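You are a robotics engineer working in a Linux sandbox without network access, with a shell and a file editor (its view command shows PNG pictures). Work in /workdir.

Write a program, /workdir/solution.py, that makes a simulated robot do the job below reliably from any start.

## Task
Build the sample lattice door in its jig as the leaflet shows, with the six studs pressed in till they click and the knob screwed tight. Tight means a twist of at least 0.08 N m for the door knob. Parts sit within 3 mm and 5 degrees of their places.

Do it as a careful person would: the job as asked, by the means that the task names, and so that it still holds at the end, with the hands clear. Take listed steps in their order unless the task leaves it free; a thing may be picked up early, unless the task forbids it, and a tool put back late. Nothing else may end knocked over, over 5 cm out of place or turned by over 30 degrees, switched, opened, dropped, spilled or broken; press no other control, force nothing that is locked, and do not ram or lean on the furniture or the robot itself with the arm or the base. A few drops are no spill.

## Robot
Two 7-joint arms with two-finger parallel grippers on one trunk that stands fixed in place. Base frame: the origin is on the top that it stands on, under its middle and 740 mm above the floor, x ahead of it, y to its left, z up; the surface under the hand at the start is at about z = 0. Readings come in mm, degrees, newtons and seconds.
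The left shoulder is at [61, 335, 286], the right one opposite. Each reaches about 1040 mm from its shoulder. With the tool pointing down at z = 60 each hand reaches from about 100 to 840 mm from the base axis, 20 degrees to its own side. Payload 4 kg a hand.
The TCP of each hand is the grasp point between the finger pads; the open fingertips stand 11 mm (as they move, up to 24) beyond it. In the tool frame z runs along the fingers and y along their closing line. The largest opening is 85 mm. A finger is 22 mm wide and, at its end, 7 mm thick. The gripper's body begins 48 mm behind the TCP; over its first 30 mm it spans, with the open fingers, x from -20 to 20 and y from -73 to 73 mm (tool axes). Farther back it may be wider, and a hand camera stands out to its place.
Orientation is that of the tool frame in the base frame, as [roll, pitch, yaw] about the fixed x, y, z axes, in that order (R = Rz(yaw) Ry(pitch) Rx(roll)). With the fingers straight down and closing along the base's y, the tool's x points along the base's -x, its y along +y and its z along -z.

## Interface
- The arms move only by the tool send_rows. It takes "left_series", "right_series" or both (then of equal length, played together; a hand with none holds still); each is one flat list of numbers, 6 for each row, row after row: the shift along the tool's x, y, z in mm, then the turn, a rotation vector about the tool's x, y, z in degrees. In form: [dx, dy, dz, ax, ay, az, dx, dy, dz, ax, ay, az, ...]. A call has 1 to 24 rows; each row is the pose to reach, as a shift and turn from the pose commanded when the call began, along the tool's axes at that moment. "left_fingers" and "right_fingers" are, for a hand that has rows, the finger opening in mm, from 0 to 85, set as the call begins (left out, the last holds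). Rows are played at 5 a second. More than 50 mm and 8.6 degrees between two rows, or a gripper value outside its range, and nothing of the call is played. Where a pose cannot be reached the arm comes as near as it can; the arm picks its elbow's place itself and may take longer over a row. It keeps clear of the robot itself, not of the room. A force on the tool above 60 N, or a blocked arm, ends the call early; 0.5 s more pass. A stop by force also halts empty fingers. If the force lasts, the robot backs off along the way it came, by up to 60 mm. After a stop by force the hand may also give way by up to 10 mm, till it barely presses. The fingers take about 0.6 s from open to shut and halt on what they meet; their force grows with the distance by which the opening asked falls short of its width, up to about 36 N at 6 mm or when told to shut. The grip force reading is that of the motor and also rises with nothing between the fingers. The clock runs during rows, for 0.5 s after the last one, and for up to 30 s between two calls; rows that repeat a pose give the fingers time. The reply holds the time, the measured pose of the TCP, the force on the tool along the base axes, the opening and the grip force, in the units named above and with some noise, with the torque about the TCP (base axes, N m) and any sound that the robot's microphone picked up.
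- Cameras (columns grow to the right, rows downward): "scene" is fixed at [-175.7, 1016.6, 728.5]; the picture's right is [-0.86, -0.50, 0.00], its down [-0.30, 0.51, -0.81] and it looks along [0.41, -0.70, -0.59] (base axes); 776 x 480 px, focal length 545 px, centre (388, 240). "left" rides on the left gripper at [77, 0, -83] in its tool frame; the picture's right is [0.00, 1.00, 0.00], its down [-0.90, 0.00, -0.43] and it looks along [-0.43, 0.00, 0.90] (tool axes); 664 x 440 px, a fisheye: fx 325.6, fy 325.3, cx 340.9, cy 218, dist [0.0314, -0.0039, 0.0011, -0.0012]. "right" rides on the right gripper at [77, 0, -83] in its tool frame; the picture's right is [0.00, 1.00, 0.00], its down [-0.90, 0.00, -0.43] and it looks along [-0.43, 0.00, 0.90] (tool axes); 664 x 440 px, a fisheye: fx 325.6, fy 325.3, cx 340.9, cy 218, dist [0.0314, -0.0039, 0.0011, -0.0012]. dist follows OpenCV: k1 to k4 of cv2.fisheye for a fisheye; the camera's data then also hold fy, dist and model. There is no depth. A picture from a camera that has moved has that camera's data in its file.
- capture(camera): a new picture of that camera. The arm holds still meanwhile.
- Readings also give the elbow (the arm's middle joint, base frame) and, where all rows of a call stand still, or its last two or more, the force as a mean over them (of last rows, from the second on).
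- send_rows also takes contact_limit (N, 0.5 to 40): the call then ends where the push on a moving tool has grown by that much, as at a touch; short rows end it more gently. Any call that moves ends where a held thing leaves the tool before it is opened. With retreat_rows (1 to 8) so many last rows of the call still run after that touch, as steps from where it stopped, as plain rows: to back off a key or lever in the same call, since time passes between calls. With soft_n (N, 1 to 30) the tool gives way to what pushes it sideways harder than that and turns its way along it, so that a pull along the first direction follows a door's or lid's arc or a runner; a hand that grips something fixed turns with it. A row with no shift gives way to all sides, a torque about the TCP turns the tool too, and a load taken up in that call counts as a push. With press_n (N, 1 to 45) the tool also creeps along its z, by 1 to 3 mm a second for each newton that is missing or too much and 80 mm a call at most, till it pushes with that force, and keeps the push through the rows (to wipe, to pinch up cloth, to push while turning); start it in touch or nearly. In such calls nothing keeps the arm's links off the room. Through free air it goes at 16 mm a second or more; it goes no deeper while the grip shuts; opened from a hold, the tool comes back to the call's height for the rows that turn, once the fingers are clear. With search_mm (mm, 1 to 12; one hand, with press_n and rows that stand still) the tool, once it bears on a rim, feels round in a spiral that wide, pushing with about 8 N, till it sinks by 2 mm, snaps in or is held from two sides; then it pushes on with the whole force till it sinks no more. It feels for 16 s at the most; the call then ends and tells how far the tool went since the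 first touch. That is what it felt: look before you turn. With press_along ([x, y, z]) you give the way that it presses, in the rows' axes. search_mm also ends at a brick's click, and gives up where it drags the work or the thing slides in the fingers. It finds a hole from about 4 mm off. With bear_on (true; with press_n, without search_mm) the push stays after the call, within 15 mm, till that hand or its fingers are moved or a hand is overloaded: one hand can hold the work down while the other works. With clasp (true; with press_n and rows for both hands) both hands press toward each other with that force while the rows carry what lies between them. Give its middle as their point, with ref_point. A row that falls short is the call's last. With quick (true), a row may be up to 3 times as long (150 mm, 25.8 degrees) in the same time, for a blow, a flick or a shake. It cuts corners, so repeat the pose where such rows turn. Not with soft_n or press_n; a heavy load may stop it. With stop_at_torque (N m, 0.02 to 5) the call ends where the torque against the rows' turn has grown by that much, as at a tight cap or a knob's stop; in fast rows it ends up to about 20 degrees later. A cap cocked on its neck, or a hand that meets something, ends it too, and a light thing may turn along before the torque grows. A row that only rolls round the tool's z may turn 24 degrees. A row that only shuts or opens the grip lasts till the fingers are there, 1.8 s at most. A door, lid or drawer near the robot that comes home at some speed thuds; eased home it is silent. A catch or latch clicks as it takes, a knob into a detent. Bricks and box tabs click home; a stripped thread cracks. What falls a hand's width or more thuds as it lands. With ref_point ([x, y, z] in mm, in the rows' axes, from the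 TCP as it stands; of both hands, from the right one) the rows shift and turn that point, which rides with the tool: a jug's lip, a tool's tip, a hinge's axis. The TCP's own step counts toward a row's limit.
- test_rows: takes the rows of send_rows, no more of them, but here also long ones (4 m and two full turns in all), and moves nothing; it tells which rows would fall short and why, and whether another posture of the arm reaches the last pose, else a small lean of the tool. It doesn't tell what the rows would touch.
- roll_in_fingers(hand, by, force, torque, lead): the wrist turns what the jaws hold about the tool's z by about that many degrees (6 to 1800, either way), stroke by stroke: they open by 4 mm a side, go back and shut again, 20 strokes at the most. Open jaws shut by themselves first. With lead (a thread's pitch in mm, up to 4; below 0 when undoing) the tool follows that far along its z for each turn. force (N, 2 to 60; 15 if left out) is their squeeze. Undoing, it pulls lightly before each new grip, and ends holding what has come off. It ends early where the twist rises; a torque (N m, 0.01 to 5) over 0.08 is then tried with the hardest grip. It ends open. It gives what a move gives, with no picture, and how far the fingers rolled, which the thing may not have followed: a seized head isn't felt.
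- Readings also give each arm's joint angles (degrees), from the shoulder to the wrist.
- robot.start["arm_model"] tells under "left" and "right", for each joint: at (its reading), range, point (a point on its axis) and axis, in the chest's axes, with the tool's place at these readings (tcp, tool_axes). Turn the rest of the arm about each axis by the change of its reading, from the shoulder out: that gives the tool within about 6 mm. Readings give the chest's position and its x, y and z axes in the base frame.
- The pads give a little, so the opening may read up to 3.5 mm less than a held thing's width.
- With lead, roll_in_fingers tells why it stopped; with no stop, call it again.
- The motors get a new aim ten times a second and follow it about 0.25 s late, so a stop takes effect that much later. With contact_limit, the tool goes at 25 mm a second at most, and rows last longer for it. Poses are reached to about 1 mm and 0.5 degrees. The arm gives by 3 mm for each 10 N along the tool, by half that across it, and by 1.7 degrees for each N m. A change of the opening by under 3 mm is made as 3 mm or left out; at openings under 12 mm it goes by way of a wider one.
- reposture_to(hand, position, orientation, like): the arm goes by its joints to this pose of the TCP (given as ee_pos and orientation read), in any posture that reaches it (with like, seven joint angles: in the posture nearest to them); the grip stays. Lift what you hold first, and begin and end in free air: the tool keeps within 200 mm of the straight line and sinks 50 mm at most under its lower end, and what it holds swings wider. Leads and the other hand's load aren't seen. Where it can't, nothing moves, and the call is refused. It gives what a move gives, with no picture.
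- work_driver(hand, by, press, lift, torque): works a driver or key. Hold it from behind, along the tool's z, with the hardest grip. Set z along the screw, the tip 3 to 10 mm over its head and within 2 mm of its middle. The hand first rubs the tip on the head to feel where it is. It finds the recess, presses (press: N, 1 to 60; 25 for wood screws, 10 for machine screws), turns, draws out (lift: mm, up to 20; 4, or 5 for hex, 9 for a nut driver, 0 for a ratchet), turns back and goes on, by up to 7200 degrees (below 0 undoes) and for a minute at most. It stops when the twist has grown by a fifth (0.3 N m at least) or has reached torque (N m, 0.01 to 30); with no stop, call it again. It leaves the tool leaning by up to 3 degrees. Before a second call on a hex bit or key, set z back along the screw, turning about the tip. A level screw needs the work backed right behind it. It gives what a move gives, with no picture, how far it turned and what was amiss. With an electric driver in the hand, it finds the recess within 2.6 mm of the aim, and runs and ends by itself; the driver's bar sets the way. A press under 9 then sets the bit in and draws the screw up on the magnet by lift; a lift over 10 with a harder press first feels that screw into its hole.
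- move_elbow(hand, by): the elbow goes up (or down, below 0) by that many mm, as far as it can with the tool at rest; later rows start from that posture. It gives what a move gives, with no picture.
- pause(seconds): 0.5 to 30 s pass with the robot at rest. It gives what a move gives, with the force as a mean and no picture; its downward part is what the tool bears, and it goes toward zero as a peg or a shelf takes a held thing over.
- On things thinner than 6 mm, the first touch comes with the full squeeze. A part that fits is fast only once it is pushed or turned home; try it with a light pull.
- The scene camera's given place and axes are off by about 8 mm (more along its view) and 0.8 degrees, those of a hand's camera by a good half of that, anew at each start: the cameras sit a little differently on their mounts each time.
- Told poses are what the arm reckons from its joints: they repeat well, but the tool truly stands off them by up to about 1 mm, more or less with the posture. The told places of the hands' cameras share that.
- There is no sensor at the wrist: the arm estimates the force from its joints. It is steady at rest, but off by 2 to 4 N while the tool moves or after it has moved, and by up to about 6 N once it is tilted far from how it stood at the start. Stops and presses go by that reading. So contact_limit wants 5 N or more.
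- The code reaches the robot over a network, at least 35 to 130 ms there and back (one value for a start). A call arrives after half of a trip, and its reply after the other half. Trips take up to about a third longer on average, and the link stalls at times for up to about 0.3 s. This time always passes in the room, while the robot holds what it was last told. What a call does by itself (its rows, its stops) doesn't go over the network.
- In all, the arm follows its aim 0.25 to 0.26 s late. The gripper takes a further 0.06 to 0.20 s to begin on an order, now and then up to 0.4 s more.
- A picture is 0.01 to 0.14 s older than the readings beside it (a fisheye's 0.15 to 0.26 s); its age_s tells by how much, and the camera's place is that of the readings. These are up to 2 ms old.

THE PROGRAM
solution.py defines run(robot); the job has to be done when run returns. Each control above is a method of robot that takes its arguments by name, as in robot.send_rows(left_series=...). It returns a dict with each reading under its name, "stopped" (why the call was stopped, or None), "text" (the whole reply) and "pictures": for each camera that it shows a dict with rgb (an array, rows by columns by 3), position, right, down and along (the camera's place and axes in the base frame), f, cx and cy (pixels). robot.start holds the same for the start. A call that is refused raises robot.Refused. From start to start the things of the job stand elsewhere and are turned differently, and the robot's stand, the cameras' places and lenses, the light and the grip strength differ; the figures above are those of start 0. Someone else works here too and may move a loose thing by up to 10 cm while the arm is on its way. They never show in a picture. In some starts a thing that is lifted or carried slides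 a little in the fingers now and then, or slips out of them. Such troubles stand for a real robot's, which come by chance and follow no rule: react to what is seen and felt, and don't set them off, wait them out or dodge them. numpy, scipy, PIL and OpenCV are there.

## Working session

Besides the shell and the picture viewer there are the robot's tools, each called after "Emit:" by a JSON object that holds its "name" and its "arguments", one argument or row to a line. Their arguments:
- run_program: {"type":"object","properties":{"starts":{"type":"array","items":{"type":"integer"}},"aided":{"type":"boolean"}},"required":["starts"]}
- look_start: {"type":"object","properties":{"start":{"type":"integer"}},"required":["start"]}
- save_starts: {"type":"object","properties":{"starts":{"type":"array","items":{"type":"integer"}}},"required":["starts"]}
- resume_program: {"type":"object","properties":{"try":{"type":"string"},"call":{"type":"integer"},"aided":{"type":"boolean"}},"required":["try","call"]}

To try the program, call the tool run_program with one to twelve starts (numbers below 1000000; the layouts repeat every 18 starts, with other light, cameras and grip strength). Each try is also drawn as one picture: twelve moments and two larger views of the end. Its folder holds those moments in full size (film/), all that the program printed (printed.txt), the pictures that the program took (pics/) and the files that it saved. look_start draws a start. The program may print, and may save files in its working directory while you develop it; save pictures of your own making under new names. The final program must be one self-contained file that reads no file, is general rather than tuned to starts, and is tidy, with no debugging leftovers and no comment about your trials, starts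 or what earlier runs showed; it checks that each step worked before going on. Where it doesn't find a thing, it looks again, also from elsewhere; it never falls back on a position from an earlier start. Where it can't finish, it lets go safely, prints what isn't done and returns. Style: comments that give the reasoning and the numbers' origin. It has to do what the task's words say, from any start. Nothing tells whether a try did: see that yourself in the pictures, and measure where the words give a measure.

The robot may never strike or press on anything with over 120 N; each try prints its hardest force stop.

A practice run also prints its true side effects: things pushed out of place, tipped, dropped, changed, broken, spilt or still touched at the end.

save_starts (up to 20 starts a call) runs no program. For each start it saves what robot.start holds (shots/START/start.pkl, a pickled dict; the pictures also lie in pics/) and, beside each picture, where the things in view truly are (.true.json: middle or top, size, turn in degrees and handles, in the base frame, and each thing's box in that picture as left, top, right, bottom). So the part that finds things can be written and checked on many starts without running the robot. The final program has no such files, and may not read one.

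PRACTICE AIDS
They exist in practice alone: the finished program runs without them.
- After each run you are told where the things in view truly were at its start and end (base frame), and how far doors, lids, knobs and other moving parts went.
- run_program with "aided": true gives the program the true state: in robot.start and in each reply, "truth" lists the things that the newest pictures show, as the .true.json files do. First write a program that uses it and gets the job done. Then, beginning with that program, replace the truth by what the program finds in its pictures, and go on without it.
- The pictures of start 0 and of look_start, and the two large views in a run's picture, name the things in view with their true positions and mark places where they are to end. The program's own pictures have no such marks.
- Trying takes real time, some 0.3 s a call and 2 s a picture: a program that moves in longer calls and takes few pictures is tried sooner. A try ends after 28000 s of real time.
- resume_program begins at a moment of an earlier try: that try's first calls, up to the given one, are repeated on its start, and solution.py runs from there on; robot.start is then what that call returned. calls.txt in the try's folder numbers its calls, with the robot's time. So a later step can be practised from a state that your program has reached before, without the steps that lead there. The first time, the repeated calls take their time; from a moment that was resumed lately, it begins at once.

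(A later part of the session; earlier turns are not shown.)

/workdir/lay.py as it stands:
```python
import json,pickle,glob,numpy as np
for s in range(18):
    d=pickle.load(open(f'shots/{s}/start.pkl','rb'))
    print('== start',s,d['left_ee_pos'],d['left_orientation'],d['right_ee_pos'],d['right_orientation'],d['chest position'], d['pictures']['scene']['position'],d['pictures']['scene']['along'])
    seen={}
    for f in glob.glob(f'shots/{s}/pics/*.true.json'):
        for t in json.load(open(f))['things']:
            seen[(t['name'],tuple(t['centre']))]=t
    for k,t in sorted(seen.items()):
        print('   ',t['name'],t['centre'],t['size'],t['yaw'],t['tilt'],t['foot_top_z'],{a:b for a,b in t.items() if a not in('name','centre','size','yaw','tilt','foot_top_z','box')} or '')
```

View /workdir/pics/m0.png

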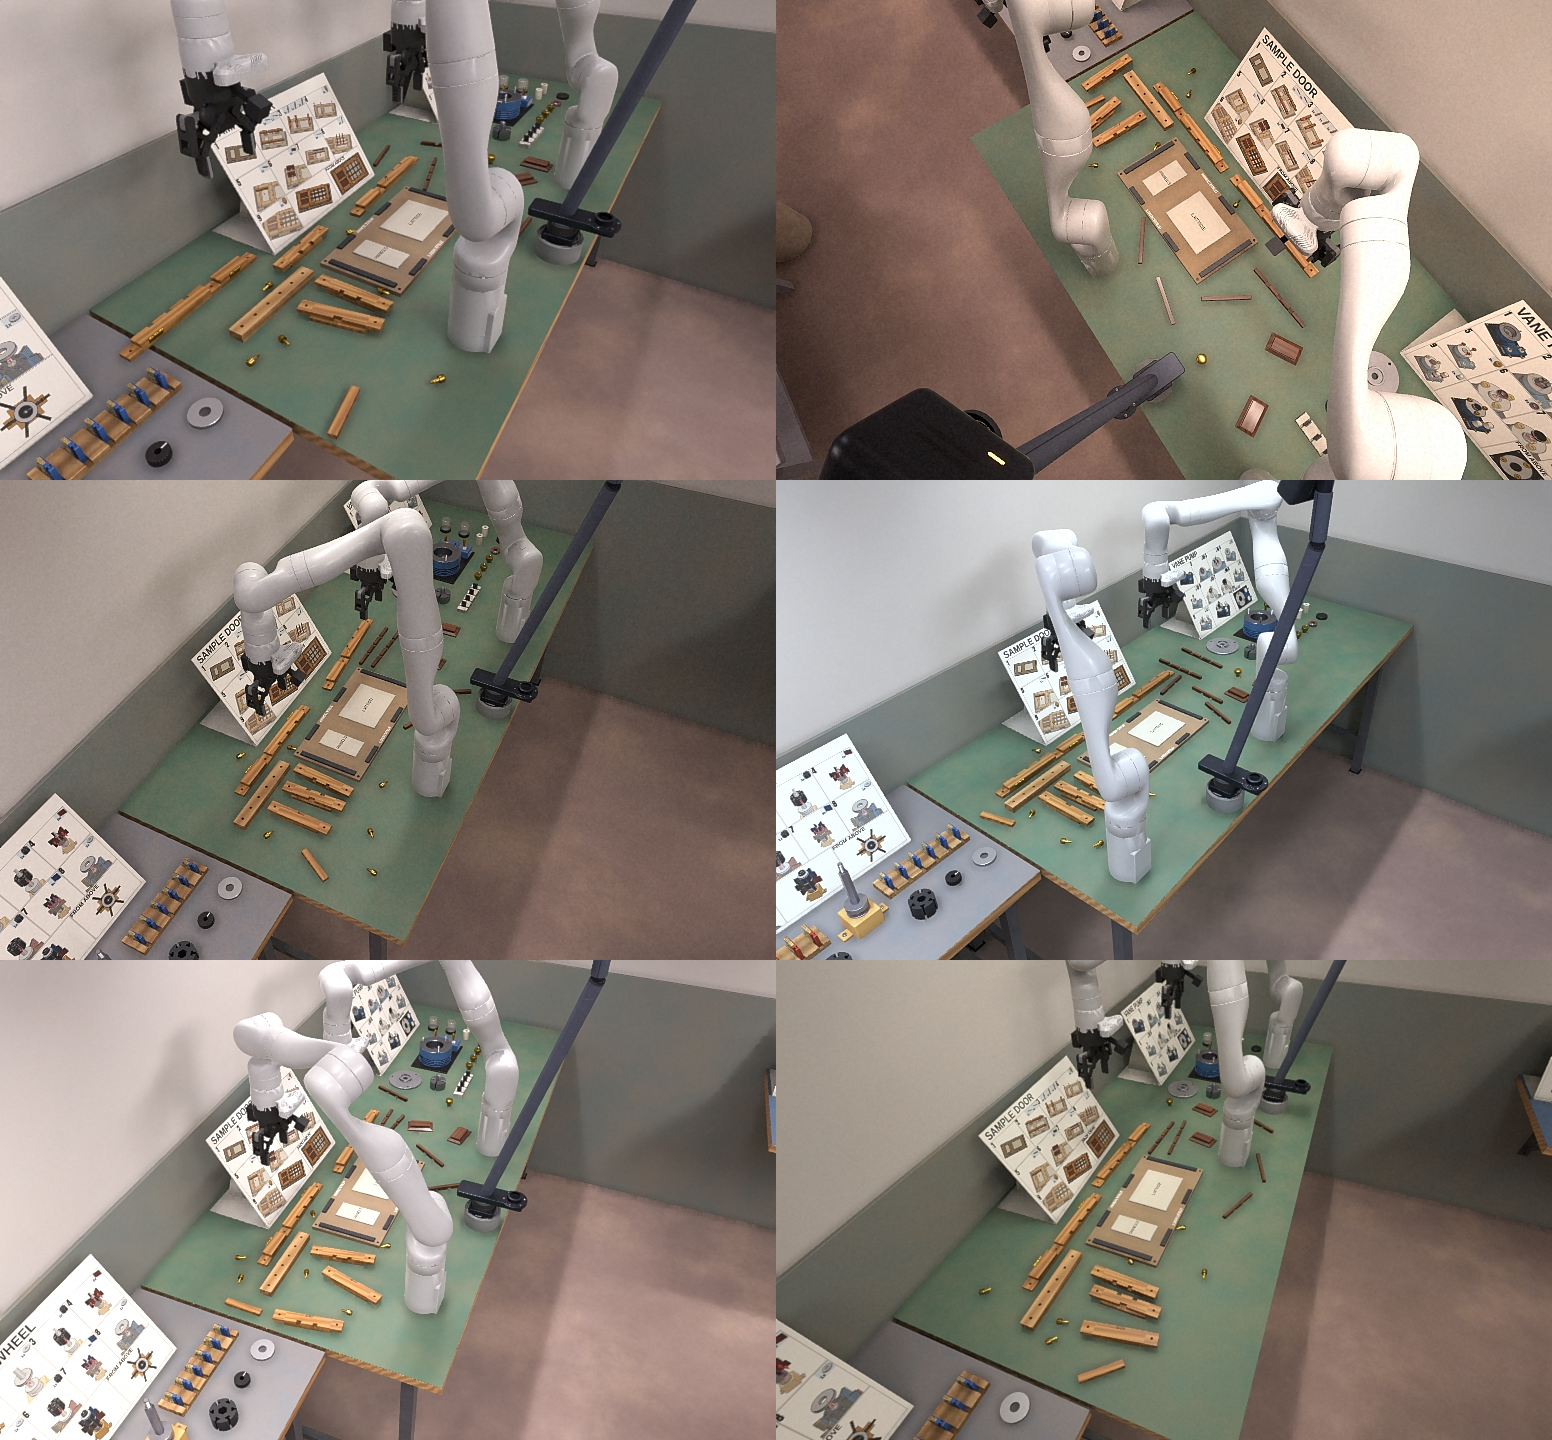

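```bash
cd /workdir; python3 lay.py | tail -n +151 | cut -c1-170
```

```text
    short lattice bar [242.0, -336.0, 6.0] [10.0, 127.0, 12.0] -111.0 0 [0.0, 12.0] 
    short lattice bar [246.0, -389.0, 6.0] [10.0, 127.0, 12.0] -88.0 0 [0.0, 12.0] 
    short lattice bar [428.0, -362.0, 6.0] [10.0, 127.0, 12.0] 1.0 0 [0.0, 12.0] 
== start 9 [429.8, 617.7, 255.6] [180.0, 0.0, -179.9] [372.6, 52.3, 243.2] [180.0, 0.0, -180.0] [0.1, 0.1, 285.7] [-111.1  864.   978.2] [ 0.3306 -0.5453 -0.7703]
    door stud [421.0, 662.0, 7.0] [14.0, 14.0, 28.0] -62.0 90 [0.0, 14.0] 
    door stud [439.0, 488.0, 7.0] [14.0, 14.0, 28.0] -124.0 90 [0.0, 14.0] 
    door stud [442.0, 288.0, 7.0] [14.0, 14.0, 28.0] -152.0 90 [0.0, 14.0] 
    head rail [225.0, 400.0, 10.0] [28.0, 170.0, 20.0] -92.0 0 [0.0, 20.0] 
    hinge stile [542.0, 593.0, 11.0] [340.0, 32.0, 22.0] -98.0 0 [0.0, 22.0] 
    kick rail [75.0, 506.0, 10.0] [33.0, 170.0, 20.0] -16.0 0 [0.0, 20.0] 
    lock rail [260.0, 474.0, 10.0] [33.0, 170.0, 20.0] -86.0 0 [0.0, 20.0] 
    lock stile [427.0, -71.0, 16.0] [340.0, 28.0, 31.0] -90.0 0 [0.0, 31.0] 
    long lattice bar [313.0, -185.0, 6.0] [186.0, 10.0, 12.0] -85.0 0 [0.0, 12.0] 
    long lattice bar [374.0, -196.0, 6.0] [186.0, 10.0, 12.0] -97.0 0 [0.0, 12.0] 
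    muntin [195.0, 592.0, 6.0] [96.0, 16.0, 12.0] -106.0 0 [0.0, 12.0] 
    raised panel [193.0, -367.0, 9.0] [82.0, 48.0, 17.0] -178.0 0 [0.0, 17.0] 
    raised panel [227.0, -238.0, 9.0] [82.0, 48.0, 17.0] -21.0 0 [0.0, 17.0] 
    short lattice bar [125.0, -18.0, 6.0] [10.0, 127.0, 12.0] -103.0 0 [0.0, 12.0] 
    short lattice bar [129.0, 89.0, 6.0] [10.0, 127.0, 12.0] 180.0 0 [0.0, 12.0] 
    short lattice bar [197.0, -114.0, 6.0] [10.0, 127.0, 12.0] 46.0 0 [0.0, 12.0] 
== start 10 [61.8, 675.8, 327.1] [180.0, 0.0, 180.0] [369.0, 73.9, 349.2] [179.9, 0.0, -179.9] [-0.0, -0.0, 285.9] [-393.3 1166.1 1229.6] [ 0.389  -0.4471 -0.8055]
    door stud [142.0, 727.0, 7.0] [14.0, 14.0, 28.0] 46.0 90 [0.0, 14.0] 
    door stud [412.0, 989.0, 7.0] [14.0, 14.0, 28.0] -164.0 90 [0.0, 14.0] 
    door stud [435.0, 706.0, 7.0] [14.0, 14.0, 28.0] -106.0 90 [0.0, 14.0] 
    head rail [305.0, 760.0, 10.0] [28.0, 170.0, 20.0] -90.0 0 [0.0, 20.0] 
    hinge stile [498.0, 709.0, 11.0] [340.0, 32.0, 22.0] -88.0 0 [0.0, 22.0] 
    kick rail [296.0, 883.0, 10.0] [33.0, 170.0, 20.0] -85.0 0 [0.0, 20.0] 
    lock rail [308.0, 823.0, 10.0] [33.0, 170.0, 20.0] -88.0 0 [0.0, 20.0] 
    lock stile [489.0, 351.0, 16.0] [340.0, 28.0, 31.0] -85.0 0 [0.0, 31.0] 
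    long lattice bar [385.0, 168.0, 6.0] [186.0, 10.0, 12.0] -91.0 0 [0.0, 12.0] 
    long lattice bar [424.0, 165.0, 6.0] [186.0, 10.0, 12.0] -95.0 0 [0.0, 12.0] 
    muntin [226.0, 975.0, 6.0] [96.0, 16.0, 12.0] -35.0 0 [0.0, 12.0] 
    raised panel [96.0, 164.0, 9.0] [82.0, 48.0, 17.0] -51.0 0 [0.0, 17.0] 
    raised panel [310.0, 114.0, 9.0] [82.0, 48.0, 17.0] -168.0 0 [0.0, 17.0] 
    short lattice bar [170.0, 335.0, 6.0] [10.0, 127.0, 12.0] 35.0 0 [0.0, 12.0] 
    short lattice bar [221.0, 8.0, 6.0] [10.0, 127.0, 12.0] -76.0 0 [0.0, 12.0] 
    short lattice bar [271.0, 210.0, 6.0] [10.0, 127.0, 12.0] -108.0 0 [0.0, 12.0] 
== start 11 [477.0, 570.3, 271.2] [180.0, -0.1, -180.0] [372.9, 50.8, 329.4] [180.0, 0.0, 180.0] [-0.1, -0.1, 285.7] [-548.6 1225.9 1386.9] [ 0.406  -0.5556 -0.7256]
    door stud [129.0, 655.0, 7.0] [14.0, 14.0, 28.0] 143.0 90 [0.0, 14.0] 
    door stud [189.0, 688.0, 7.0] [14.0, 14.0, 28.0] -46.0 90 [0.0, 14.0] 
    door stud [256.0, 423.0, 7.0] [14.0, 14.0, 28.0] 164.0 90 [0.0, 14.0] 
    head rail [305.0, 460.0, 10.0] [28.0, 170.0, 20.0] -90.0 0 [0.0, 20.0] 
    hinge stile [492.0, 439.0, 11.0] [340.0, 32.0, 22.0] -89.0 0 [0.0, 22.0] 
    kick rail [288.0, 589.0, 10.0] [33.0, 170.0, 20.0] -90.0 0 [0.0, 20.0] 
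    lock rail [216.0, 510.0, 10.0] [33.0, 170.0, 20.0] -89.0 0 [0.0, 20.0] 
    lock stile [471.0, 46.0, 16.0] [340.0, 28.0, 31.0] -90.0 0 [0.0, 31.0] 
    long lattice bar [385.0, -80.0, 6.0] [186.0, 10.0, 12.0] -88.0 0 [0.0, 12.0] 
    long lattice bar [424.0, -80.0, 6.0] [186.0, 10.0, 12.0] -93.0 0 [0.0, 12.0] 
    muntin [331.0, 681.0, 6.0] [96.0, 16.0, 12.0] -84.0 0 [0.0, 12.0] 
    raised panel [118.0, -183.0, 9.0] [82.0, 48.0, 17.0] 43.0 0 [0.0, 17.0] 
    raised panel [311.0, -109.0, 9.0] [82.0, 48.0, 17.0] -59.0 0 [0.0, 17.0] 
    short lattice bar [220.0, -155.0, 6.0] [10.0, 127.0, 12.0] 7.0 0 [0.0, 12.0] 
    short lattice bar [234.0, -1.0, 6.0] [10.0, 127.0, 12.0] -112.0 0 [0.0, 12.0] 
    short lattice bar [309.0, -244.0, 6.0] [10.0, 127.0, 12.0] 8.0 0 [0.0, 12.0] 
== start 12 [401.3, 462.0, 336.9] [180.0, 0.1, -180.0] [372.1, 57.7, 303.9] [180.0, 0.0, -180.0] [0.1, 0.0, 286.0] [-549.5 1237.6 1341. ] [ 0.4987 -0.5277 -0.6876]
    door stud [122.0, 575.0, 7.0] [14.0, 14.0, 28.0] 56.0 90 [0.0, 14.0] 
    door stud [265.0, 714.0, 7.0] [14.0, 14.0, 28.0] -122.0 90 [0.0, 14.0] 
    door stud [621.0, 642.0, 7.0] [14.0, 14.0, 28.0] 15.0 90 [0.0, 14.0] 
    head rail [305.0, 460.0, 10.0] [28.0, 170.0, 20.0] -90.0 0 [0.0, 20.0] 
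    hinge stile [486.0, 442.0, 11.0] [340.0, 32.0, 22.0] -87.0 0 [0.0, 22.0] 
    kick rail [285.0, 591.0, 10.0] [33.0, 170.0, 20.0] -93.0 0 [0.0, 20.0] 
    lock rail [278.0, 524.0, 10.0] [33.0, 170.0, 20.0] -80.0 0 [0.0, 20.0] 
    lock stile [499.0, 27.0, 16.0] [340.0, 28.0, 31.0] -89.0 0 [0.0, 31.0] 
    long lattice bar [379.0, -97.0, 6.0] [186.0, 10.0, 12.0] -92.0 0 [0.0, 12.0] 
    long lattice bar [437.0, -73.0, 6.0] [186.0, 10.0, 12.0] 94.0 0 [0.0, 12.0] 
    muntin [560.0, 497.0, 6.0] [96.0, 16.0, 12.0] -103.0 0 [0.0, 12.0] 
    raised panel [163.0, -125.0, 9.0] [82.0, 48.0, 17.0] -32.0 0 [0.0, 17.0] 
    raised panel [256.0, -298.0, 9.0] [82.0, 48.0, 17.0] -153.0 0 [0.0, 17.0] 
    short lattice bar [120.0, 100.0, 6.0] [10.0, 127.0, 12.0] 86.0 0 [0.0, 12.0] 
    short lattice bar [190.0, -32.0, 6.0] [10.0, 127.0, 12.0] -118.0 0 [0.0, 12.0] 
    short lattice bar [577.0, -190.0, 6.0] [10.0, 127.0, 12.0] 138.0 0 [0.0, 12.0] 
== start 13 [424.6, 591.2, 316.2] [-180.0, 0.0, -180.0] [375.3, 10.4, 348.0] [-179.9, -0.1, -180.0] [0.1, 0.0, 285.8] [-195.7  933.9  809.5] [ 0.4002 -0.6169 -0.6777]
    door stud [253.0, 697.0, 7.0] [14.0, 14.0, 28.0] -113.0 90 [0.0, 14.0] 
    door stud [565.0, 556.0, 7.0] [14.0, 14.0, 28.0] -2.0 90 [0.0, 14.0] 
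    door stud [577.0, 684.0, 7.0] [14.0, 14.0, 28.0] -173.0 90 [0.0, 14.0] 
    head rail [291.0, 443.0, 11.0] [28.0, 170.0, 20.0] -73.0 1 [0.0, 22.0] 
    hinge stile [476.0, 530.0, 11.0] [340.0, 32.0, 22.0] 91.0 0 [0.0, 22.0] 
    kick rail [362.0, 651.0, 10.0] [33.0, 170.0, 20.0] 2.0 0 [0.0, 20.0] 
    lock rail [305.0, 522.0, 10.0] [33.0, 170.0, 20.0] -90.0 0 [0.0, 20.0] 
    lock stile [481.0, 31.0, 16.0] [340.0, 28.0, 31.0] -89.0 0 [0.0, 31.0] 
    long lattice bar [376.0, -87.0, 6.0] [186.0, 10.0, 12.0] -91.0 0 [0.0, 12.0] 
    long lattice bar [589.0, -165.0, 6.0] [186.0, 10.0, 12.0] -109.0 0 [0.0, 12.0] 
    muntin [83.0, 479.0, 6.0] [96.0, 16.0, 12.0] 71.0 0 [0.0, 12.0] 
    raised panel [121.0, -235.0, 9.0] [82.0, 48.0, 17.0] -157.0 0 [0.0, 17.0] 
    raised panel [327.0, -270.0, 9.0] [82.0, 48.0, 17.0] 87.0 0 [0.0, 17.0] 
    short lattice bar [138.0, 105.0, 6.0] [10.0, 127.0, 12.0] 10.0 0 [0.0, 12.0] 
    short lattice bar [267.0, -152.0, 6.0] [10.0, 127.0, 12.0] 174.0 0 [0.0, 12.0] 
    short lattice bar [276.0, -53.0, 6.0] [10.0, 127.0, 12.0] -81.0 0 [0.0, 12.0] 
== start 14 [443.8, 120.3, 339.6] [-180.0, 0.0, -179.9] [451.5, -302.9, 343.4] [180.0, 0.1, -180.0] [-0.0, 0.1, 285.7] [-148.9  526.4  867.8] [ 0.4573 -0.4695 -0.7553]
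    door stud [198.0, 415.0, 7.0] [14.0, 14.0, 28.0] 26.0 90 [0.0, 14.0] 
    door stud [326.0, 358.0, 7.0] [14.0, 14.0, 28.0] 4.0 90 [0.0, 14.0] 
    door stud [520.0, 301.0, 7.0] [14.0, 14.0, 28.0] 162.0 90 [0.0, 14.0] 
    head rail [261.0, 158.0, 10.0] [28.0, 170.0, 20.0] 91.0 0 [0.0, 20.0] 
    hinge stile [487.0, 96.0, 11.0] [340.0, 32.0, 22.0] -89.0 0 [0.0, 22.0] 
    kick rail [240.0, 297.0, 10.0] [33.0, 170.0, 20.0] -76.0 0 [0.0, 20.0] 
    lock rail [305.0, 223.0, 10.0] [33.0, 170.0, 20.0] -90.0 0 [0.0, 20.0] 
    lock stile [496.0, -277.0, 16.0] [340.0, 28.0, 31.0] -90.0 0 [0.0, 31.0] 
    long lattice bar [433.0, -552.0, 6.0] [186.0, 10.0, 12.0] 174.0 0 [0.0, 12.0] 
    long lattice bar [434.0, -262.0, 6.0] [186.0, 10.0, 12.0] 90.0 0 [0.0, 12.0] 
    muntin [408.0, 406.0, 6.0] [96.0, 16.0, 12.0] 13.0 0 [0.0, 12.0] 
    raised panel [148.0, -540.0, 9.0] [82.0, 48.0, 17.0] 132.0 0 [0.0, 17.0] 
    raised panel [324.0, -619.0, 9.0] [82.0, 48.0, 17.0] -15.0 0 [0.0, 17.0] 
    short lattice bar [126.0, -71.0, 6.0] [10.0, 127.0, 12.0] 113.0 0 [0.0, 12.0] 
    short lattice bar [184.0, -240.0, 6.0] [10.0, 127.0, 12.0] 172.0 0 [0.0, 12.0] 
    short lattice bar [354.0, -445.0, 6.0] [10.0, 127.0, 12.0] -17.0 0 [0.0, 12.0] 
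== start 15 [65.6, 679.9, 320.1] [180.0, 0.0, 180.0] [376.2, 9.0, 291.2] [-180.0, 0.0, 179.9] [0.1, -0.1, 285.8] [-421.6 1641.2 1315. ] [ 0.342  -0.6464 -0.682 ]
    door stud [247.0, 622.0, 7.0] [14.0, 14.0, 28.0] 168.0 90 [0.0, 14.0] 
    door stud [365.0, 889.0, 7.0] [14.0, 14.0, 28.0] 150.0 90 [0.0, 14.0] 
    door stud [532.0, 782.0, 7.0] [14.0, 14.0, 28.0] 125.0 90 [0.0, 14.0] 
    head rail [305.0, 660.0, 10.0] [28.0, 170.0, 20.0] -90.0 0 [0.0, 20.0] 
    hinge stile [479.0, 754.0, 11.0] [340.0, 32.0, 22.0] 89.0 0 [0.0, 22.0] 
    kick rail [299.0, 790.0, 10.0] [33.0, 170.0, 20.0] -93.0 0 [0.0, 20.0] 
    lock rail [281.0, 716.0, 10.0] [33.0, 170.0, 20.0] -97.0 0 [0.0, 20.0] 
    lock stile [468.0, 252.0, 16.0] [340.0, 28.0, 31.0] -87.0 0 [0.0, 31.0] 
    long lattice bar [212.0, 150.0, 6.0] [186.0, 10.0, 12.0] -177.0 0 [0.0, 12.0] 
    long lattice bar [422.0, 95.0, 6.0] [186.0, 10.0, 12.0] -90.0 0 [0.0, 12.0] 
    muntin [217.0, 865.0, 6.0] [96.0, 16.0, 12.0] 5.0 0 [0.0, 12.0] 
    raised panel [130.0, -73.0, 9.0] [82.0, 48.0, 17.0] -149.0 0 [0.0, 17.0] 
    raised panel [351.0, 23.0, 9.0] [82.0, 48.0, 17.0] 163.0 0 [0.0, 17.0] 
    short lattice bar [54.0, 138.0, 6.0] [10.0, 127.0, 12.0] -22.0 0 [0.0, 12.0] 
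    short lattice bar [201.0, 213.0, 6.0] [10.0, 127.0, 12.0] -105.0 0 [0.0, 12.0] 
    short lattice bar [288.0, 96.0, 6.0] [10.0, 127.0, 12.0] -94.0 0 [0.0, 12.0] 
== start 16 [486.5, 241.6, 244.6] [180.0, 0.0, -180.0] [438.2, -139.1, 258.6] [-180.0, 0.0, -180.0] [-0.1, 0.1, 285.8] [ -51.4  136.2 1131.1] [ 0.3158 -0.1128 -0.9421]
    door stud [137.0, 228.0, 7.0] [14.0, 14.0, 28.0] 39.0 90 [0.0, 14.0] 
    door stud [304.0, 224.0, 7.0] [14.0, 14.0, 28.0] 30.0 90 [-1.0, 15.0] 
    door stud [441.0, 151.0, 7.0] [14.0, 14.0, 28.0] 156.0 90 [0.0, 14.0] 
    head rail [305.0, 260.0, 10.0] [28.0, 170.0, 20.0] -90.0 0 [0.0, 20.0] 
    hinge stile [487.0, 210.0, 11.0] [340.0, 32.0, 22.0] -90.0 0 [0.0, 22.0] 
    kick rail [445.0, 509.0, 10.0] [33.0, 170.0, 20.0] 86.0 0 [0.0, 20.0] 
    lock rail [308.0, 319.0, 10.0] [33.0, 170.0, 20.0] -84.0 0 [0.0, 20.0] 
    lock stile [485.0, -152.0, 16.0] [340.0, 28.0, 31.0] -88.0 0 [0.0, 31.0] 
    long lattice bar [369.0, -286.0, 6.0] [186.0, 10.0, 12.0] -90.0 0 [0.0, 12.0] 
    long lattice bar [503.0, -410.0, 6.0] [186.0, 10.0, 12.0] -43.0 0 [0.0, 12.0] 
    muntin [170.0, 313.0, 6.0] [96.0, 16.0, 12.0] -100.0 0 [0.0, 12.0] 
    raised panel [297.0, -349.0, 9.0] [82.0, 48.0, 17.0] 4.0 0 [0.0, 17.0] 
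    raised panel [337.0, -461.0, 9.0] [82.0, 48.0, 17.0] -71.0 0 [0.0, 17.0] 
    short lattice bar [146.0, -86.0, 6.0] [10.0, 127.0, 12.0] -35.0 0 [0.0, 12.0] 
    short lattice bar [183.0, -215.0, 6.0] [10.0, 127.0, 12.0] -90.0 0 [0.0, 12.0] 
    short lattice bar [252.0, -253.0, 6.0] [10.0, 127.0, 12.0] 84.0 0 [0.0, 12.0] 
== start 17 [454.8, 67.5, 247.7] [-180.0, 0.0, -180.0] [410.9, -356.4, 294.7] [180.0, 0.1, 179.9] [0.0, 0.1, 285.6] [ -618.  -1115.6  1300.8] [ 0.5108  0.4932 -0.7041]
    door stud [379.0, 300.0, 7.0] [14.0, 14.0, 28.0] -114.0 90 [0.0, 14.0] 
    door stud [527.0, 270.0, 7.0] [14.0, 14.0, 28.0] 37.0 90 [0.0, 14.0] 
    door stud [644.0, 314.0, 7.0] [14.0, 14.0, 28.0] -50.0 90 [0.0, 14.0] 
    head rail [289.0, 111.0, 10.0] [28.0, 170.0, 20.0] -89.0 0 [0.0, 20.0] 
    hinge stile [487.0, 60.0, 11.0] [340.0, 32.0, 22.0] -90.0 0 [0.0, 22.0] 
    kick rail [257.0, 238.0, 10.0] [33.0, 170.0, 20.0] -90.0 0 [0.0, 20.0] 
    lock rail [292.0, 181.0, 10.0] [33.0, 170.0, 20.0] -95.0 0 [0.0, 20.0] 
    lock stile [482.0, -310.0, 16.0] [340.0, 28.0, 31.0] -92.0 0 [0.0, 31.0] 
    long lattice bar [379.0, -645.0, 6.0] [186.0, 10.0, 12.0] 3.0 0 [0.0, 12.0] 
    long lattice bar [389.0, -460.0, 6.0] [186.0, 10.0, 12.0] -90.0 0 [0.0, 12.0] 
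    muntin [226.0, 319.0, 6.0] [96.0, 16.0, 12.0] 131.0 0 [0.0, 12.0] 
    raised panel [155.0, -481.0, 9.0] [82.0, 48.0, 17.0] 32.0 0 [0.0, 17.0] 
    raised panel [554.0, -543.0, 9.0] [82.0, 48.0, 17.0] 67.0 0 [0.0, 17.0] 
    short lattice bar [217.0, -558.0, 6.0] [10.0, 127.0, 12.0] 103.0 0 [0.0, 12.0] 
    short lattice bar [226.0, -396.0, 6.0] [10.0, 127.0, 12.0] 89.0 0 [0.0, 12.0] 
    short lattice bar [327.0, -451.0, 6.0] [10.0, 127.0, 12.0] 2.0 0 [0.0, 12.0] 
```

View /workdir/pics/m1.png

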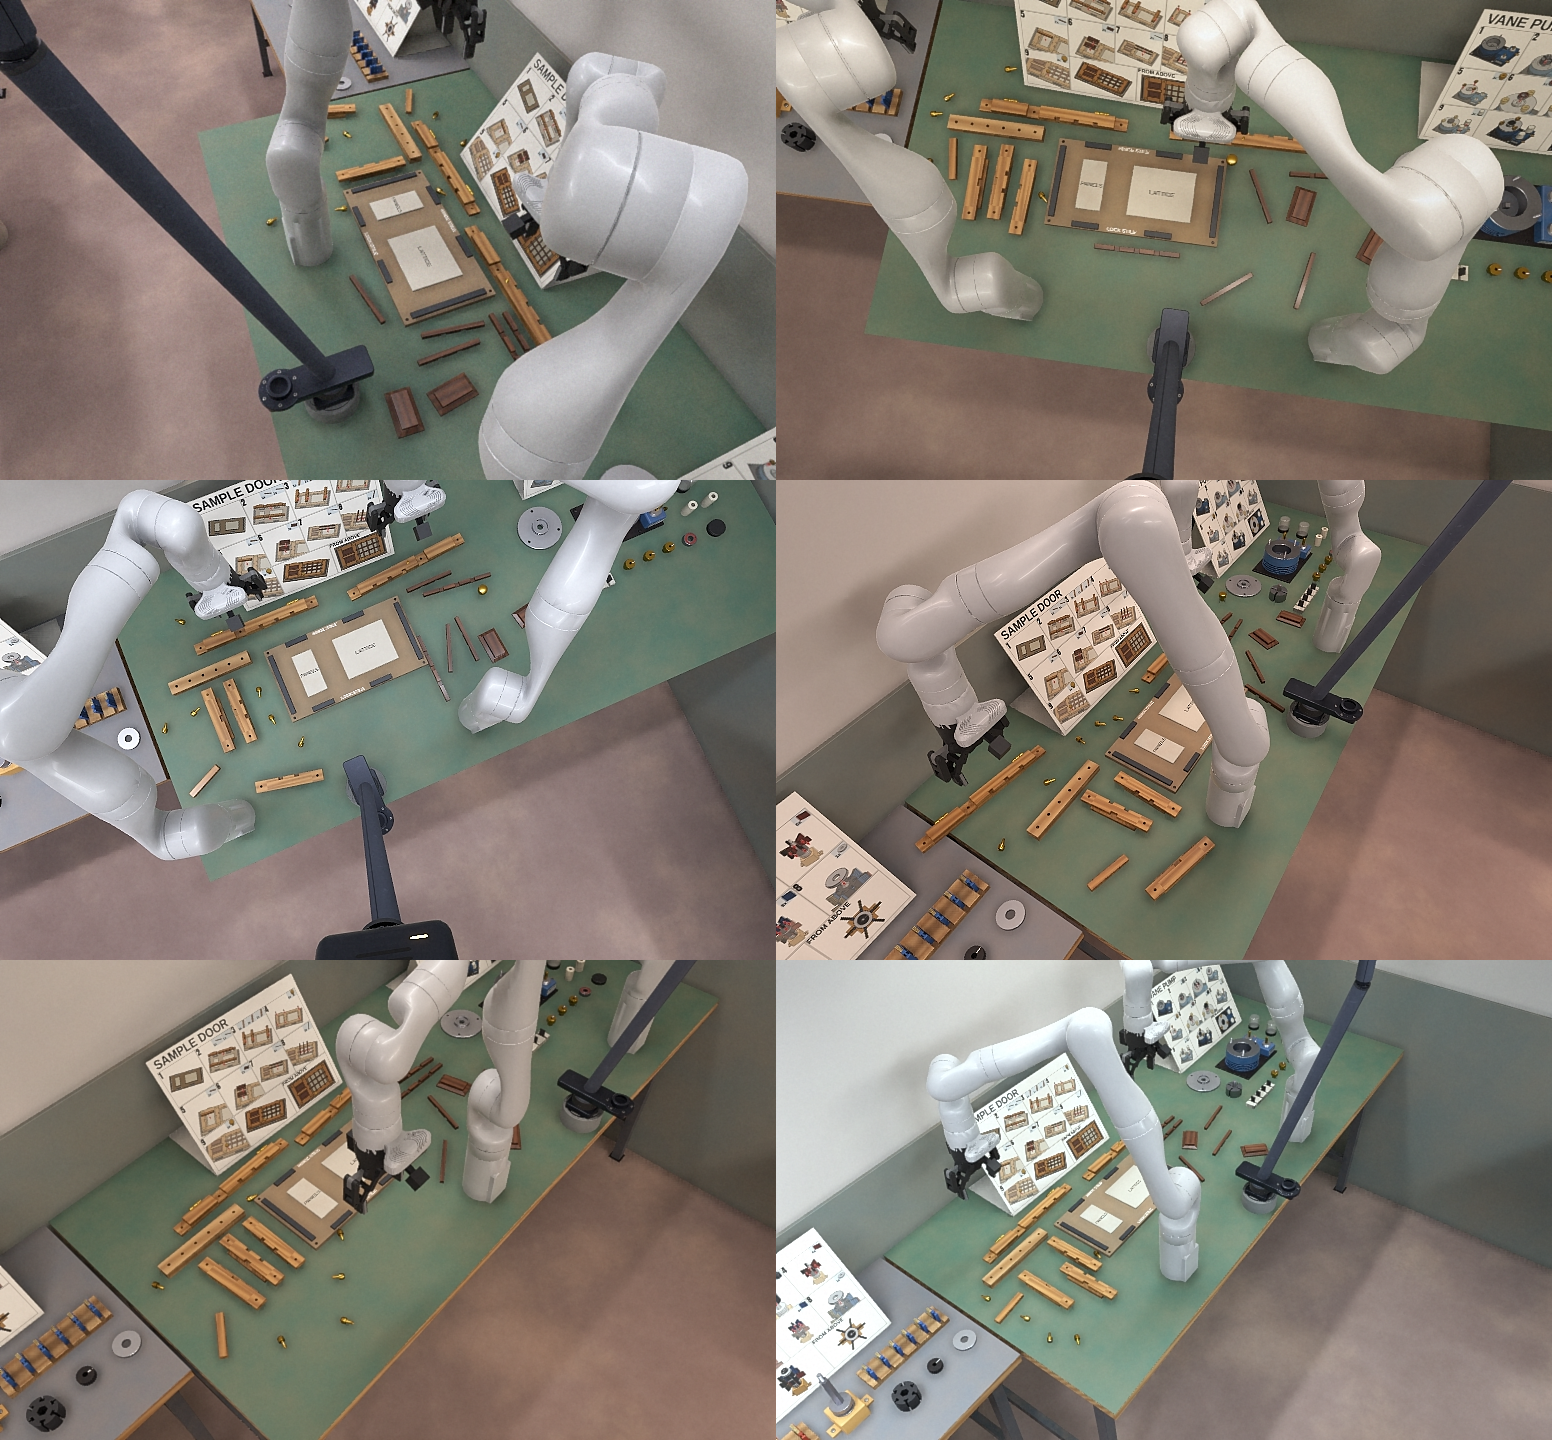

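View /workdir/pics/m2.png

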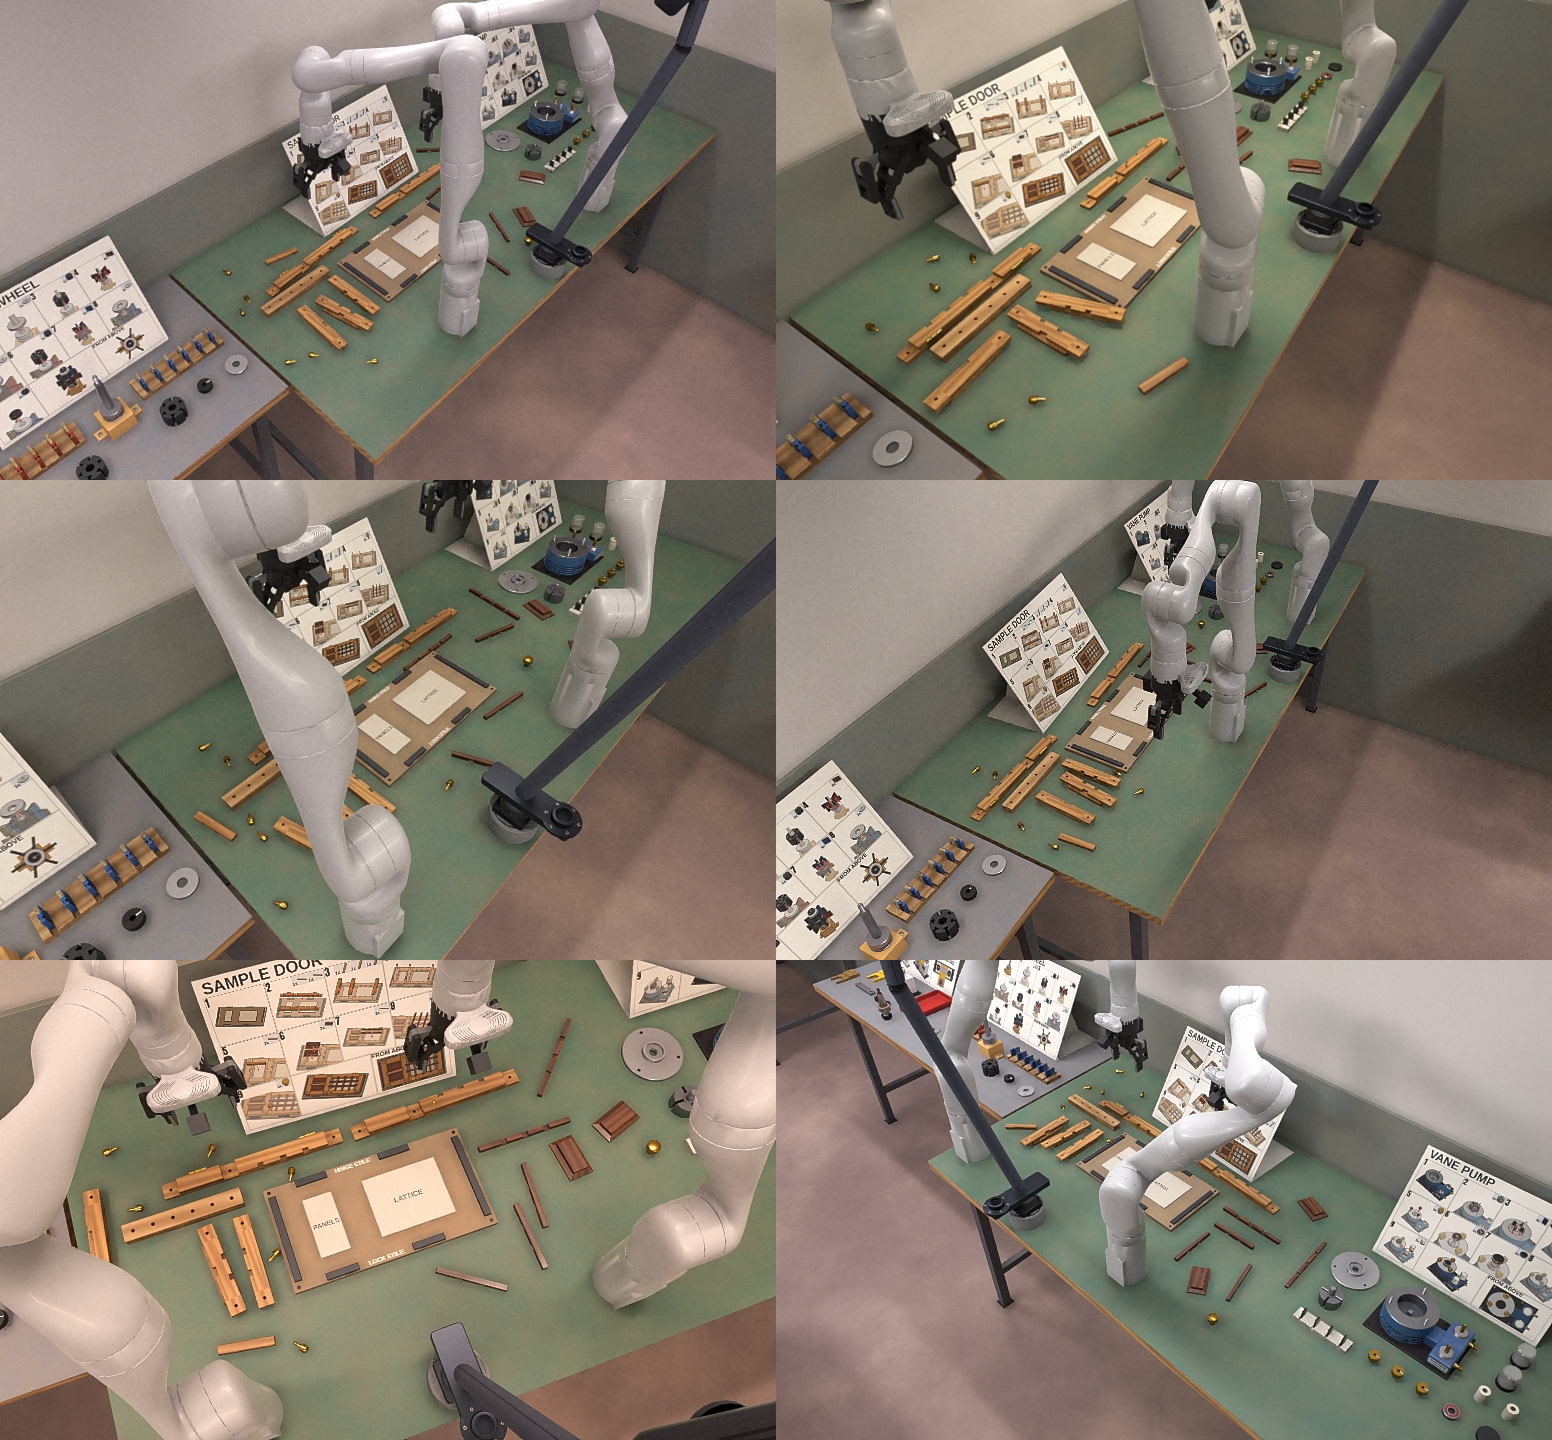

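```bash
mkdir -p /workdir/dev; cd /workdir; cat > dev/base0.py <<'E'
import numpy as np, cv2, math, pickle
from scipy.spatial.transform import Rotation as Rot
def Rrpy(o): return Rot.from_euler('xyz',o,degrees=True).as_matrix()
def Rz(a): return Rot.from_euler('z',a,degrees=True).as_matrix()
def Ry(a): return Rot.from_euler('y',a,degrees=True).as_matrix()
def Rx(a): return Rot.from_euler('x',a,degrees=True).as_matrix()
DOWN=np.diag([-1.,1.,-1.])
CAM=np.array([77.,0,-83.])
class Bot:
    def __init__(s,robot):
        s.r=robot; s.last=robot.start
    def pose(s,h): return np.array(s.last[h+'_ee_pos'],float),Rrpy(s.last[h+'_orientation'])
    def rows(s,h,wps,step=45.,turn=8.):
        p0,R0=s.pose(h); p,R=p0,R0; out=[]
        for q,Q in wps:
            q=np.array(q,float); rv=Rot.from_matrix(R.T@Q).as_rotvec()
            n=max(1,int(math.ceil(max(np.linalg.norm(q-p)/step,np.degrees(np.linalg.norm(rv))/turn))))
            for i in range(1,n+1):
                out.append((p+(q-p)*i/n,R@Rot.from_rotvec(rv*i/n).as_matrix()))
            p,R=q,Q
        return out
    def go(s,h,wps,fingers=None,step=45.,turn=8.,**kw):
        pts=s.rows(h,wps,step,turn)
        while pts:
            ch,pts=pts[:24],pts[24:]
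            p0,R0=s.pose(h); ser=[]
            for q,Q in ch: ser+=list(R0.T@(q-p0))+list(np.degrees(Rot.from_matrix(R0.T@Q).as_rotvec()))
            a={h+'_series':[float(v) for v in ser]}
            if fingers is not None: a[h+'_fingers']=float(fingers)
            s.last=s.r.send_rows(**a,**kw)
            if s.last['stopped']: print('STOP',s.last['stopped']); break
        return s.last
    def look(s,h,cam,Rt):
        s.go(h,[(np.array(cam,float)-Rt@CAM,Rt)])
        r=s.r.capture(camera=h)
        return r
E
cat > dev/ex1.py <<'E'
def run(robot):
    b=Bot(robot)
    print([m for m in dir(robot) if not m.startswith('_')])
    r=b.go('right',[((400,-350,300),DOWN)])
    print(r['text']); print(r.keys(), r.get('pictures',{}).keys())
    r=b.look('left',(400,50,330),Ry(-30)@DOWN)
    print(r['text']); print(r.keys(), r['pictures'].keys())
    for z,x in ((290,490),(210,450),(150,430)):
        for y in (150,60,-30,-120):
            b.look('left',(x,y,z),Ry(-25)@DOWN)
            print(b.last['left_ee_pos'],b.last['clock'])
E
cat dev/base0.py dev/ex1.py > solution.py
python3 - <<'E'
import pickle,numpy as np
d=pickle.load(open('/workdir/shots/16/start.pkl','rb'))
import cv2
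cv2.imwrite('/workdir/pics/a.png',np.hstack([cv2.imread(f'/workdir/shots/16/pics/000_{c}.png') for c in ('left','right')]))
E
```

```text
(no output)
```

View /workdir/pics/a.png

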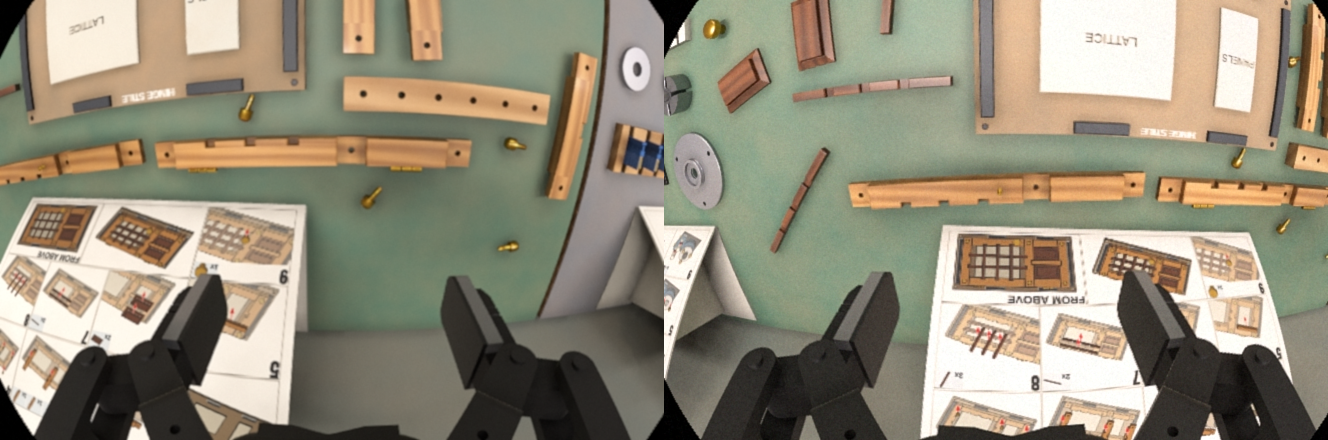

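Emit:
{"name": "look_start", "arguments": {
  "start": 16
}}

```text
clock: 0.0
left_ee_pos: [486.5, 241.6, 244.6]
left_orientation: [180.0, 0.0, -180.0]
left_force: [0.0, 0.0, 0.0]
left_moment: [0.0, 0.0, 0.0]
left_grip_width: 85.2
left_grasp_force: 0.1
left_joint angles: [-11.7, 24.3, -33.6, 92.2, 14.2, 67.9, 155.0]
left_elbow: [225.0, 370.9, 671.0]
right_ee_pos: [438.2, -139.1, 258.6]
right_orientation: [-180.0, 0.0, -180.0]
right_force: [0.0, 0.0, 0.0]
right_moment: [0.0, 0.0, 0.0]
right_grip_width: 85.2
right_grasp_force: 0.0
right_joint angles: [-0.1, 22.7, -37.9, 92.6, 14.6, 69.7, 139.2]
right_elbow: [219.2, -337.0, 676.0]
chest position: [-0.1, 0.1, 285.8]
chest axes: [[1.0, 0.0, 0.0], [0.0, 1.0, 0.0], [0.0, 0.0, 1.0]]
pictures: runs/002_start16/pics/000_scene.png, runs/002_start16/pics/000_right.png, runs/002_start16/pics/000_left.png
```

Emit:
{"name": "run_program", "arguments": {
  "starts": [16],
  "aided": true
}}

```text
start 16: the program ran to its end; ended at 26 s after 27 calls; force stops 0; side effects: none; picture: runs/003_start16/film.png
truly, at the start (base frame, mm): hinge stile middle [487.0, 210.0, 11.0], turned -90.0 degrees; lock stile middle [485.0, -152.0, 16.0], turned -88.0 degrees; kick rail middle [445.0, 509.0, 10.0], turned 86.0 degrees; lock rail middle [308.0, 319.0, 10.0], turned -84.0 degrees; head rail middle [305.0, 260.0, 10.0], turned -90.0 degrees; muntin middle [170.0, 313.0, 6.0], turned -100.0 degrees; raised panel middle [297.0, -349.0, 9.0], turned 4.0 degrees; long lattice bar middle [369.0, -286.0, 6.0], turned -90.0 degrees; raised panel middle [337.0, -461.0, 9.0], turned -71.0 degrees; long lattice bar middle [503.0, -410.0, 6.0], turned -43.0 degrees; short lattice bar middle [146.0, -86.0, 6.0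], turned -35.0 degrees; short lattice bar middle [183.0, -215.0, 6.0], turned -90.0 degrees; short lattice bar middle [252.0, -253.0, 6.0], turned 84.0 degrees; door stud middle [137.0, 228.0, 7.0], turned 39.0 degrees; door stud middle [304.0, 224.0, 7.0], turned 30.0 degrees; door stud middle [441.0, 151.0, 7.0], turned 156.0 degrees
truly, at the end (base frame, mm): hinge stile middle [487.0, 210.0, 11.0], turned -90.0 degrees; lock stile middle [485.0, -152.0, 16.0], turned -88.0 degrees; kick rail middle [445.0, 509.0, 10.0], turned 86.0 degrees; lock rail middle [308.0, 319.0, 10.0], turned -84.0 degrees; head rail middle [305.0, 260.0, 10.0], turned -90.0 degrees; muntin middle [170.0, 313.0, 6.0], turned -100.0 degrees; raised panel middle [297.0, -349.0, 9.0], turned 4.0 degrees; long lattice bar middle [369.0, -286.0, 6.0], turned -90.0 degrees; raised panel middle [337.0, -461.0, 9.0], turned -71.0 degrees; long lattice bar middle [503.0, -410.0, 6.0], turned -43.0 degrees; short lattice bar middle [146.0, -86.0, 6.0], turned -35.0 degrees; short lattice bar middle [183.0, -215.0, 6.0], turned -90.0 degrees; short lattice bar middle [252.0, -253.0, 6.0], turned 84.0 degrees; door stud middle [137.0, 228.0, 7.0], turned 39.0 degrees; door stud middle [304.0, 224.0, 7.0], turned 30.0 degrees; door stud middle [441.0, 151.0, 7.0], turned 156.0 degrees
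['Refused', 'start']
clock: 2.0
left_ee_pos: [486.5, 241.7, 244.5]
left_orientation: [180.0, 0.0, -180.0]
left_force: [0.2, -0.4, 0.0]
left_moment: [0.03, -0.07, 0.04]
left_grip_width: 85.2
left_grasp_force: 0.1
left_joint angles: [-11.8, 24.3, -33.6, 92.2, 14.2, 67.9, 155.1]
left_elbow: [225.0, 370.9, 671.0]
right_ee_pos: [399.6, -350.4, 300.2]
right_orientation: [179.9, 0.0, -180.0]
right_force: [1.3, 0.9, -0.1]
right_moment: [-0.08, 0.31, -0.07]
right_grip_width: 85.2
right_grasp_force: 0.0
right_joint angles: [-45.2, 9.5, -48.0, 100.9, 7.3, 72.8, 175.5]
right_elbow: [99.9, -381.0, 702.0]
right joints allow a turn about the tool's z of: [360.0, 0.0]
chest position: [-0.1, 0.1, 285.8]
chest axes: [[1.0, 0.0, 0.0], [0.0, 1.0, 0.0], [0.0, 0.0, 1.0]]
dict_keys(['stopped', 'text', 'clock', 'left_ee_pos', 'left_orientation', 'left_force', 'left_moment', 'left_grip_width', 'left_grasp_force', 'left_joint angles', 'left_elbow', 'right_ee_pos', 'right_orientation', 'right_force', 'right_moment', 'right_grip_width', 'right_grasp_force', 'right_joint angles', 'right_elbow', "right joints allow a turn about the tool's z of", 'chest position', 'chest axes', 'truth', 'pictures']) dict_keys([])
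taken
dict_keys(['stopped', 'text', 'taken', 'truth', 'pictures']) dict_keys(['left'])
[594.5, 149.1, 247.2] 6.5
[595.1, 61.1, 248.3] 8.3
[594.7, -30.2, 246.1] 9.6
[595.4, -120.1, 247.4] 11.5
[555.0, 148.5, 166.8] 14.3
[554.3, 59.6, 166.2] 15.5
[555.6, -28.3, 169.1] 17.3
[554.9, -119.6, 166.5] 18.6
[533.7, 147.8, 105.7] 21.3
[535.6, 62.1, 107.4] 23.3
[534.4, -30.9, 107.1] 24.6
[534.5, -120.3, 107.6] 25.6
```

```bash
cd /workdir; ls runs/003_start16 runs/003_start16/pics; cat runs/003_start16/calls.txt | head -5; cat runs/003_start16/pics/*left.true.json | head -c 600; python3 - <<'E'
import cv2,glob,numpy as np
fs=sorted(glob.glob('/workdir/runs/003_start16/pics/*_left.png'))
print(fs)
ims=[cv2.imread(f)[::-1,::-1] for f in fs]
cv2.imwrite('/workdir/pics/a.png',cv2.resize(ims[-13],None,fx=2,fy=2,interpolation=cv2.INTER_CUBIC))
E
```

```text
runs/003_start16:
calls.txt
film
film.png
pics
printed.txt
solution.py

runs/003_start16/pics:
000_left.json
000_left.png
000_right.json
000_right.png
000_scene.json
000_scene.png
003_left.json
003_left.png
006_left.json
006_left.png
008_left.json
008_left.png
010_left.json
010_left.png
012_left.json
012_left.png
015_left.json
015_left.png
017_left.json
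017_left.png
020_left.json
020_left.png
022_left.json
022_left.png
024_left.json
024_left.png
027_left.json
027_left.png
029_left.json
029_left.png
031_left.json
031_left.png
1 2.0 s send_rows
2 4.3 s send_rows
3 4.4 s capture
4 6.5 s send_rows
5 6.6 s capture
['/workdir/runs/003_start16/pics/000_left.png', '/workdir/runs/003_start16/pics/003_left.png', '/workdir/runs/003_start16/pics/006_left.png', '/workdir/runs/003_start16/pics/008_left.png', '/workdir/runs/003_start16/pics/010_left.png', '/workdir/runs/003_start16/pics/012_left.png', '/workdir/runs/003_start16/pics/015_left.png', '/workdir/runs/003_start16/pics/017_left.png', '/workdir/runs/003_start16/pics/020_left.png', '/workdir/runs/003_start16/pics/022_left.png', '/workdir/runs/003_start16/pics/024_left.png', '/workdir/runs/003_start16/pics/027_left.png', '/workdir/runs/003_start16/pics/029_left.png', '/workdir/runs/003_start16/pics/031_left.png']cat: 'runs/003_start16/pics/*left.true.json': No such file or directory
```

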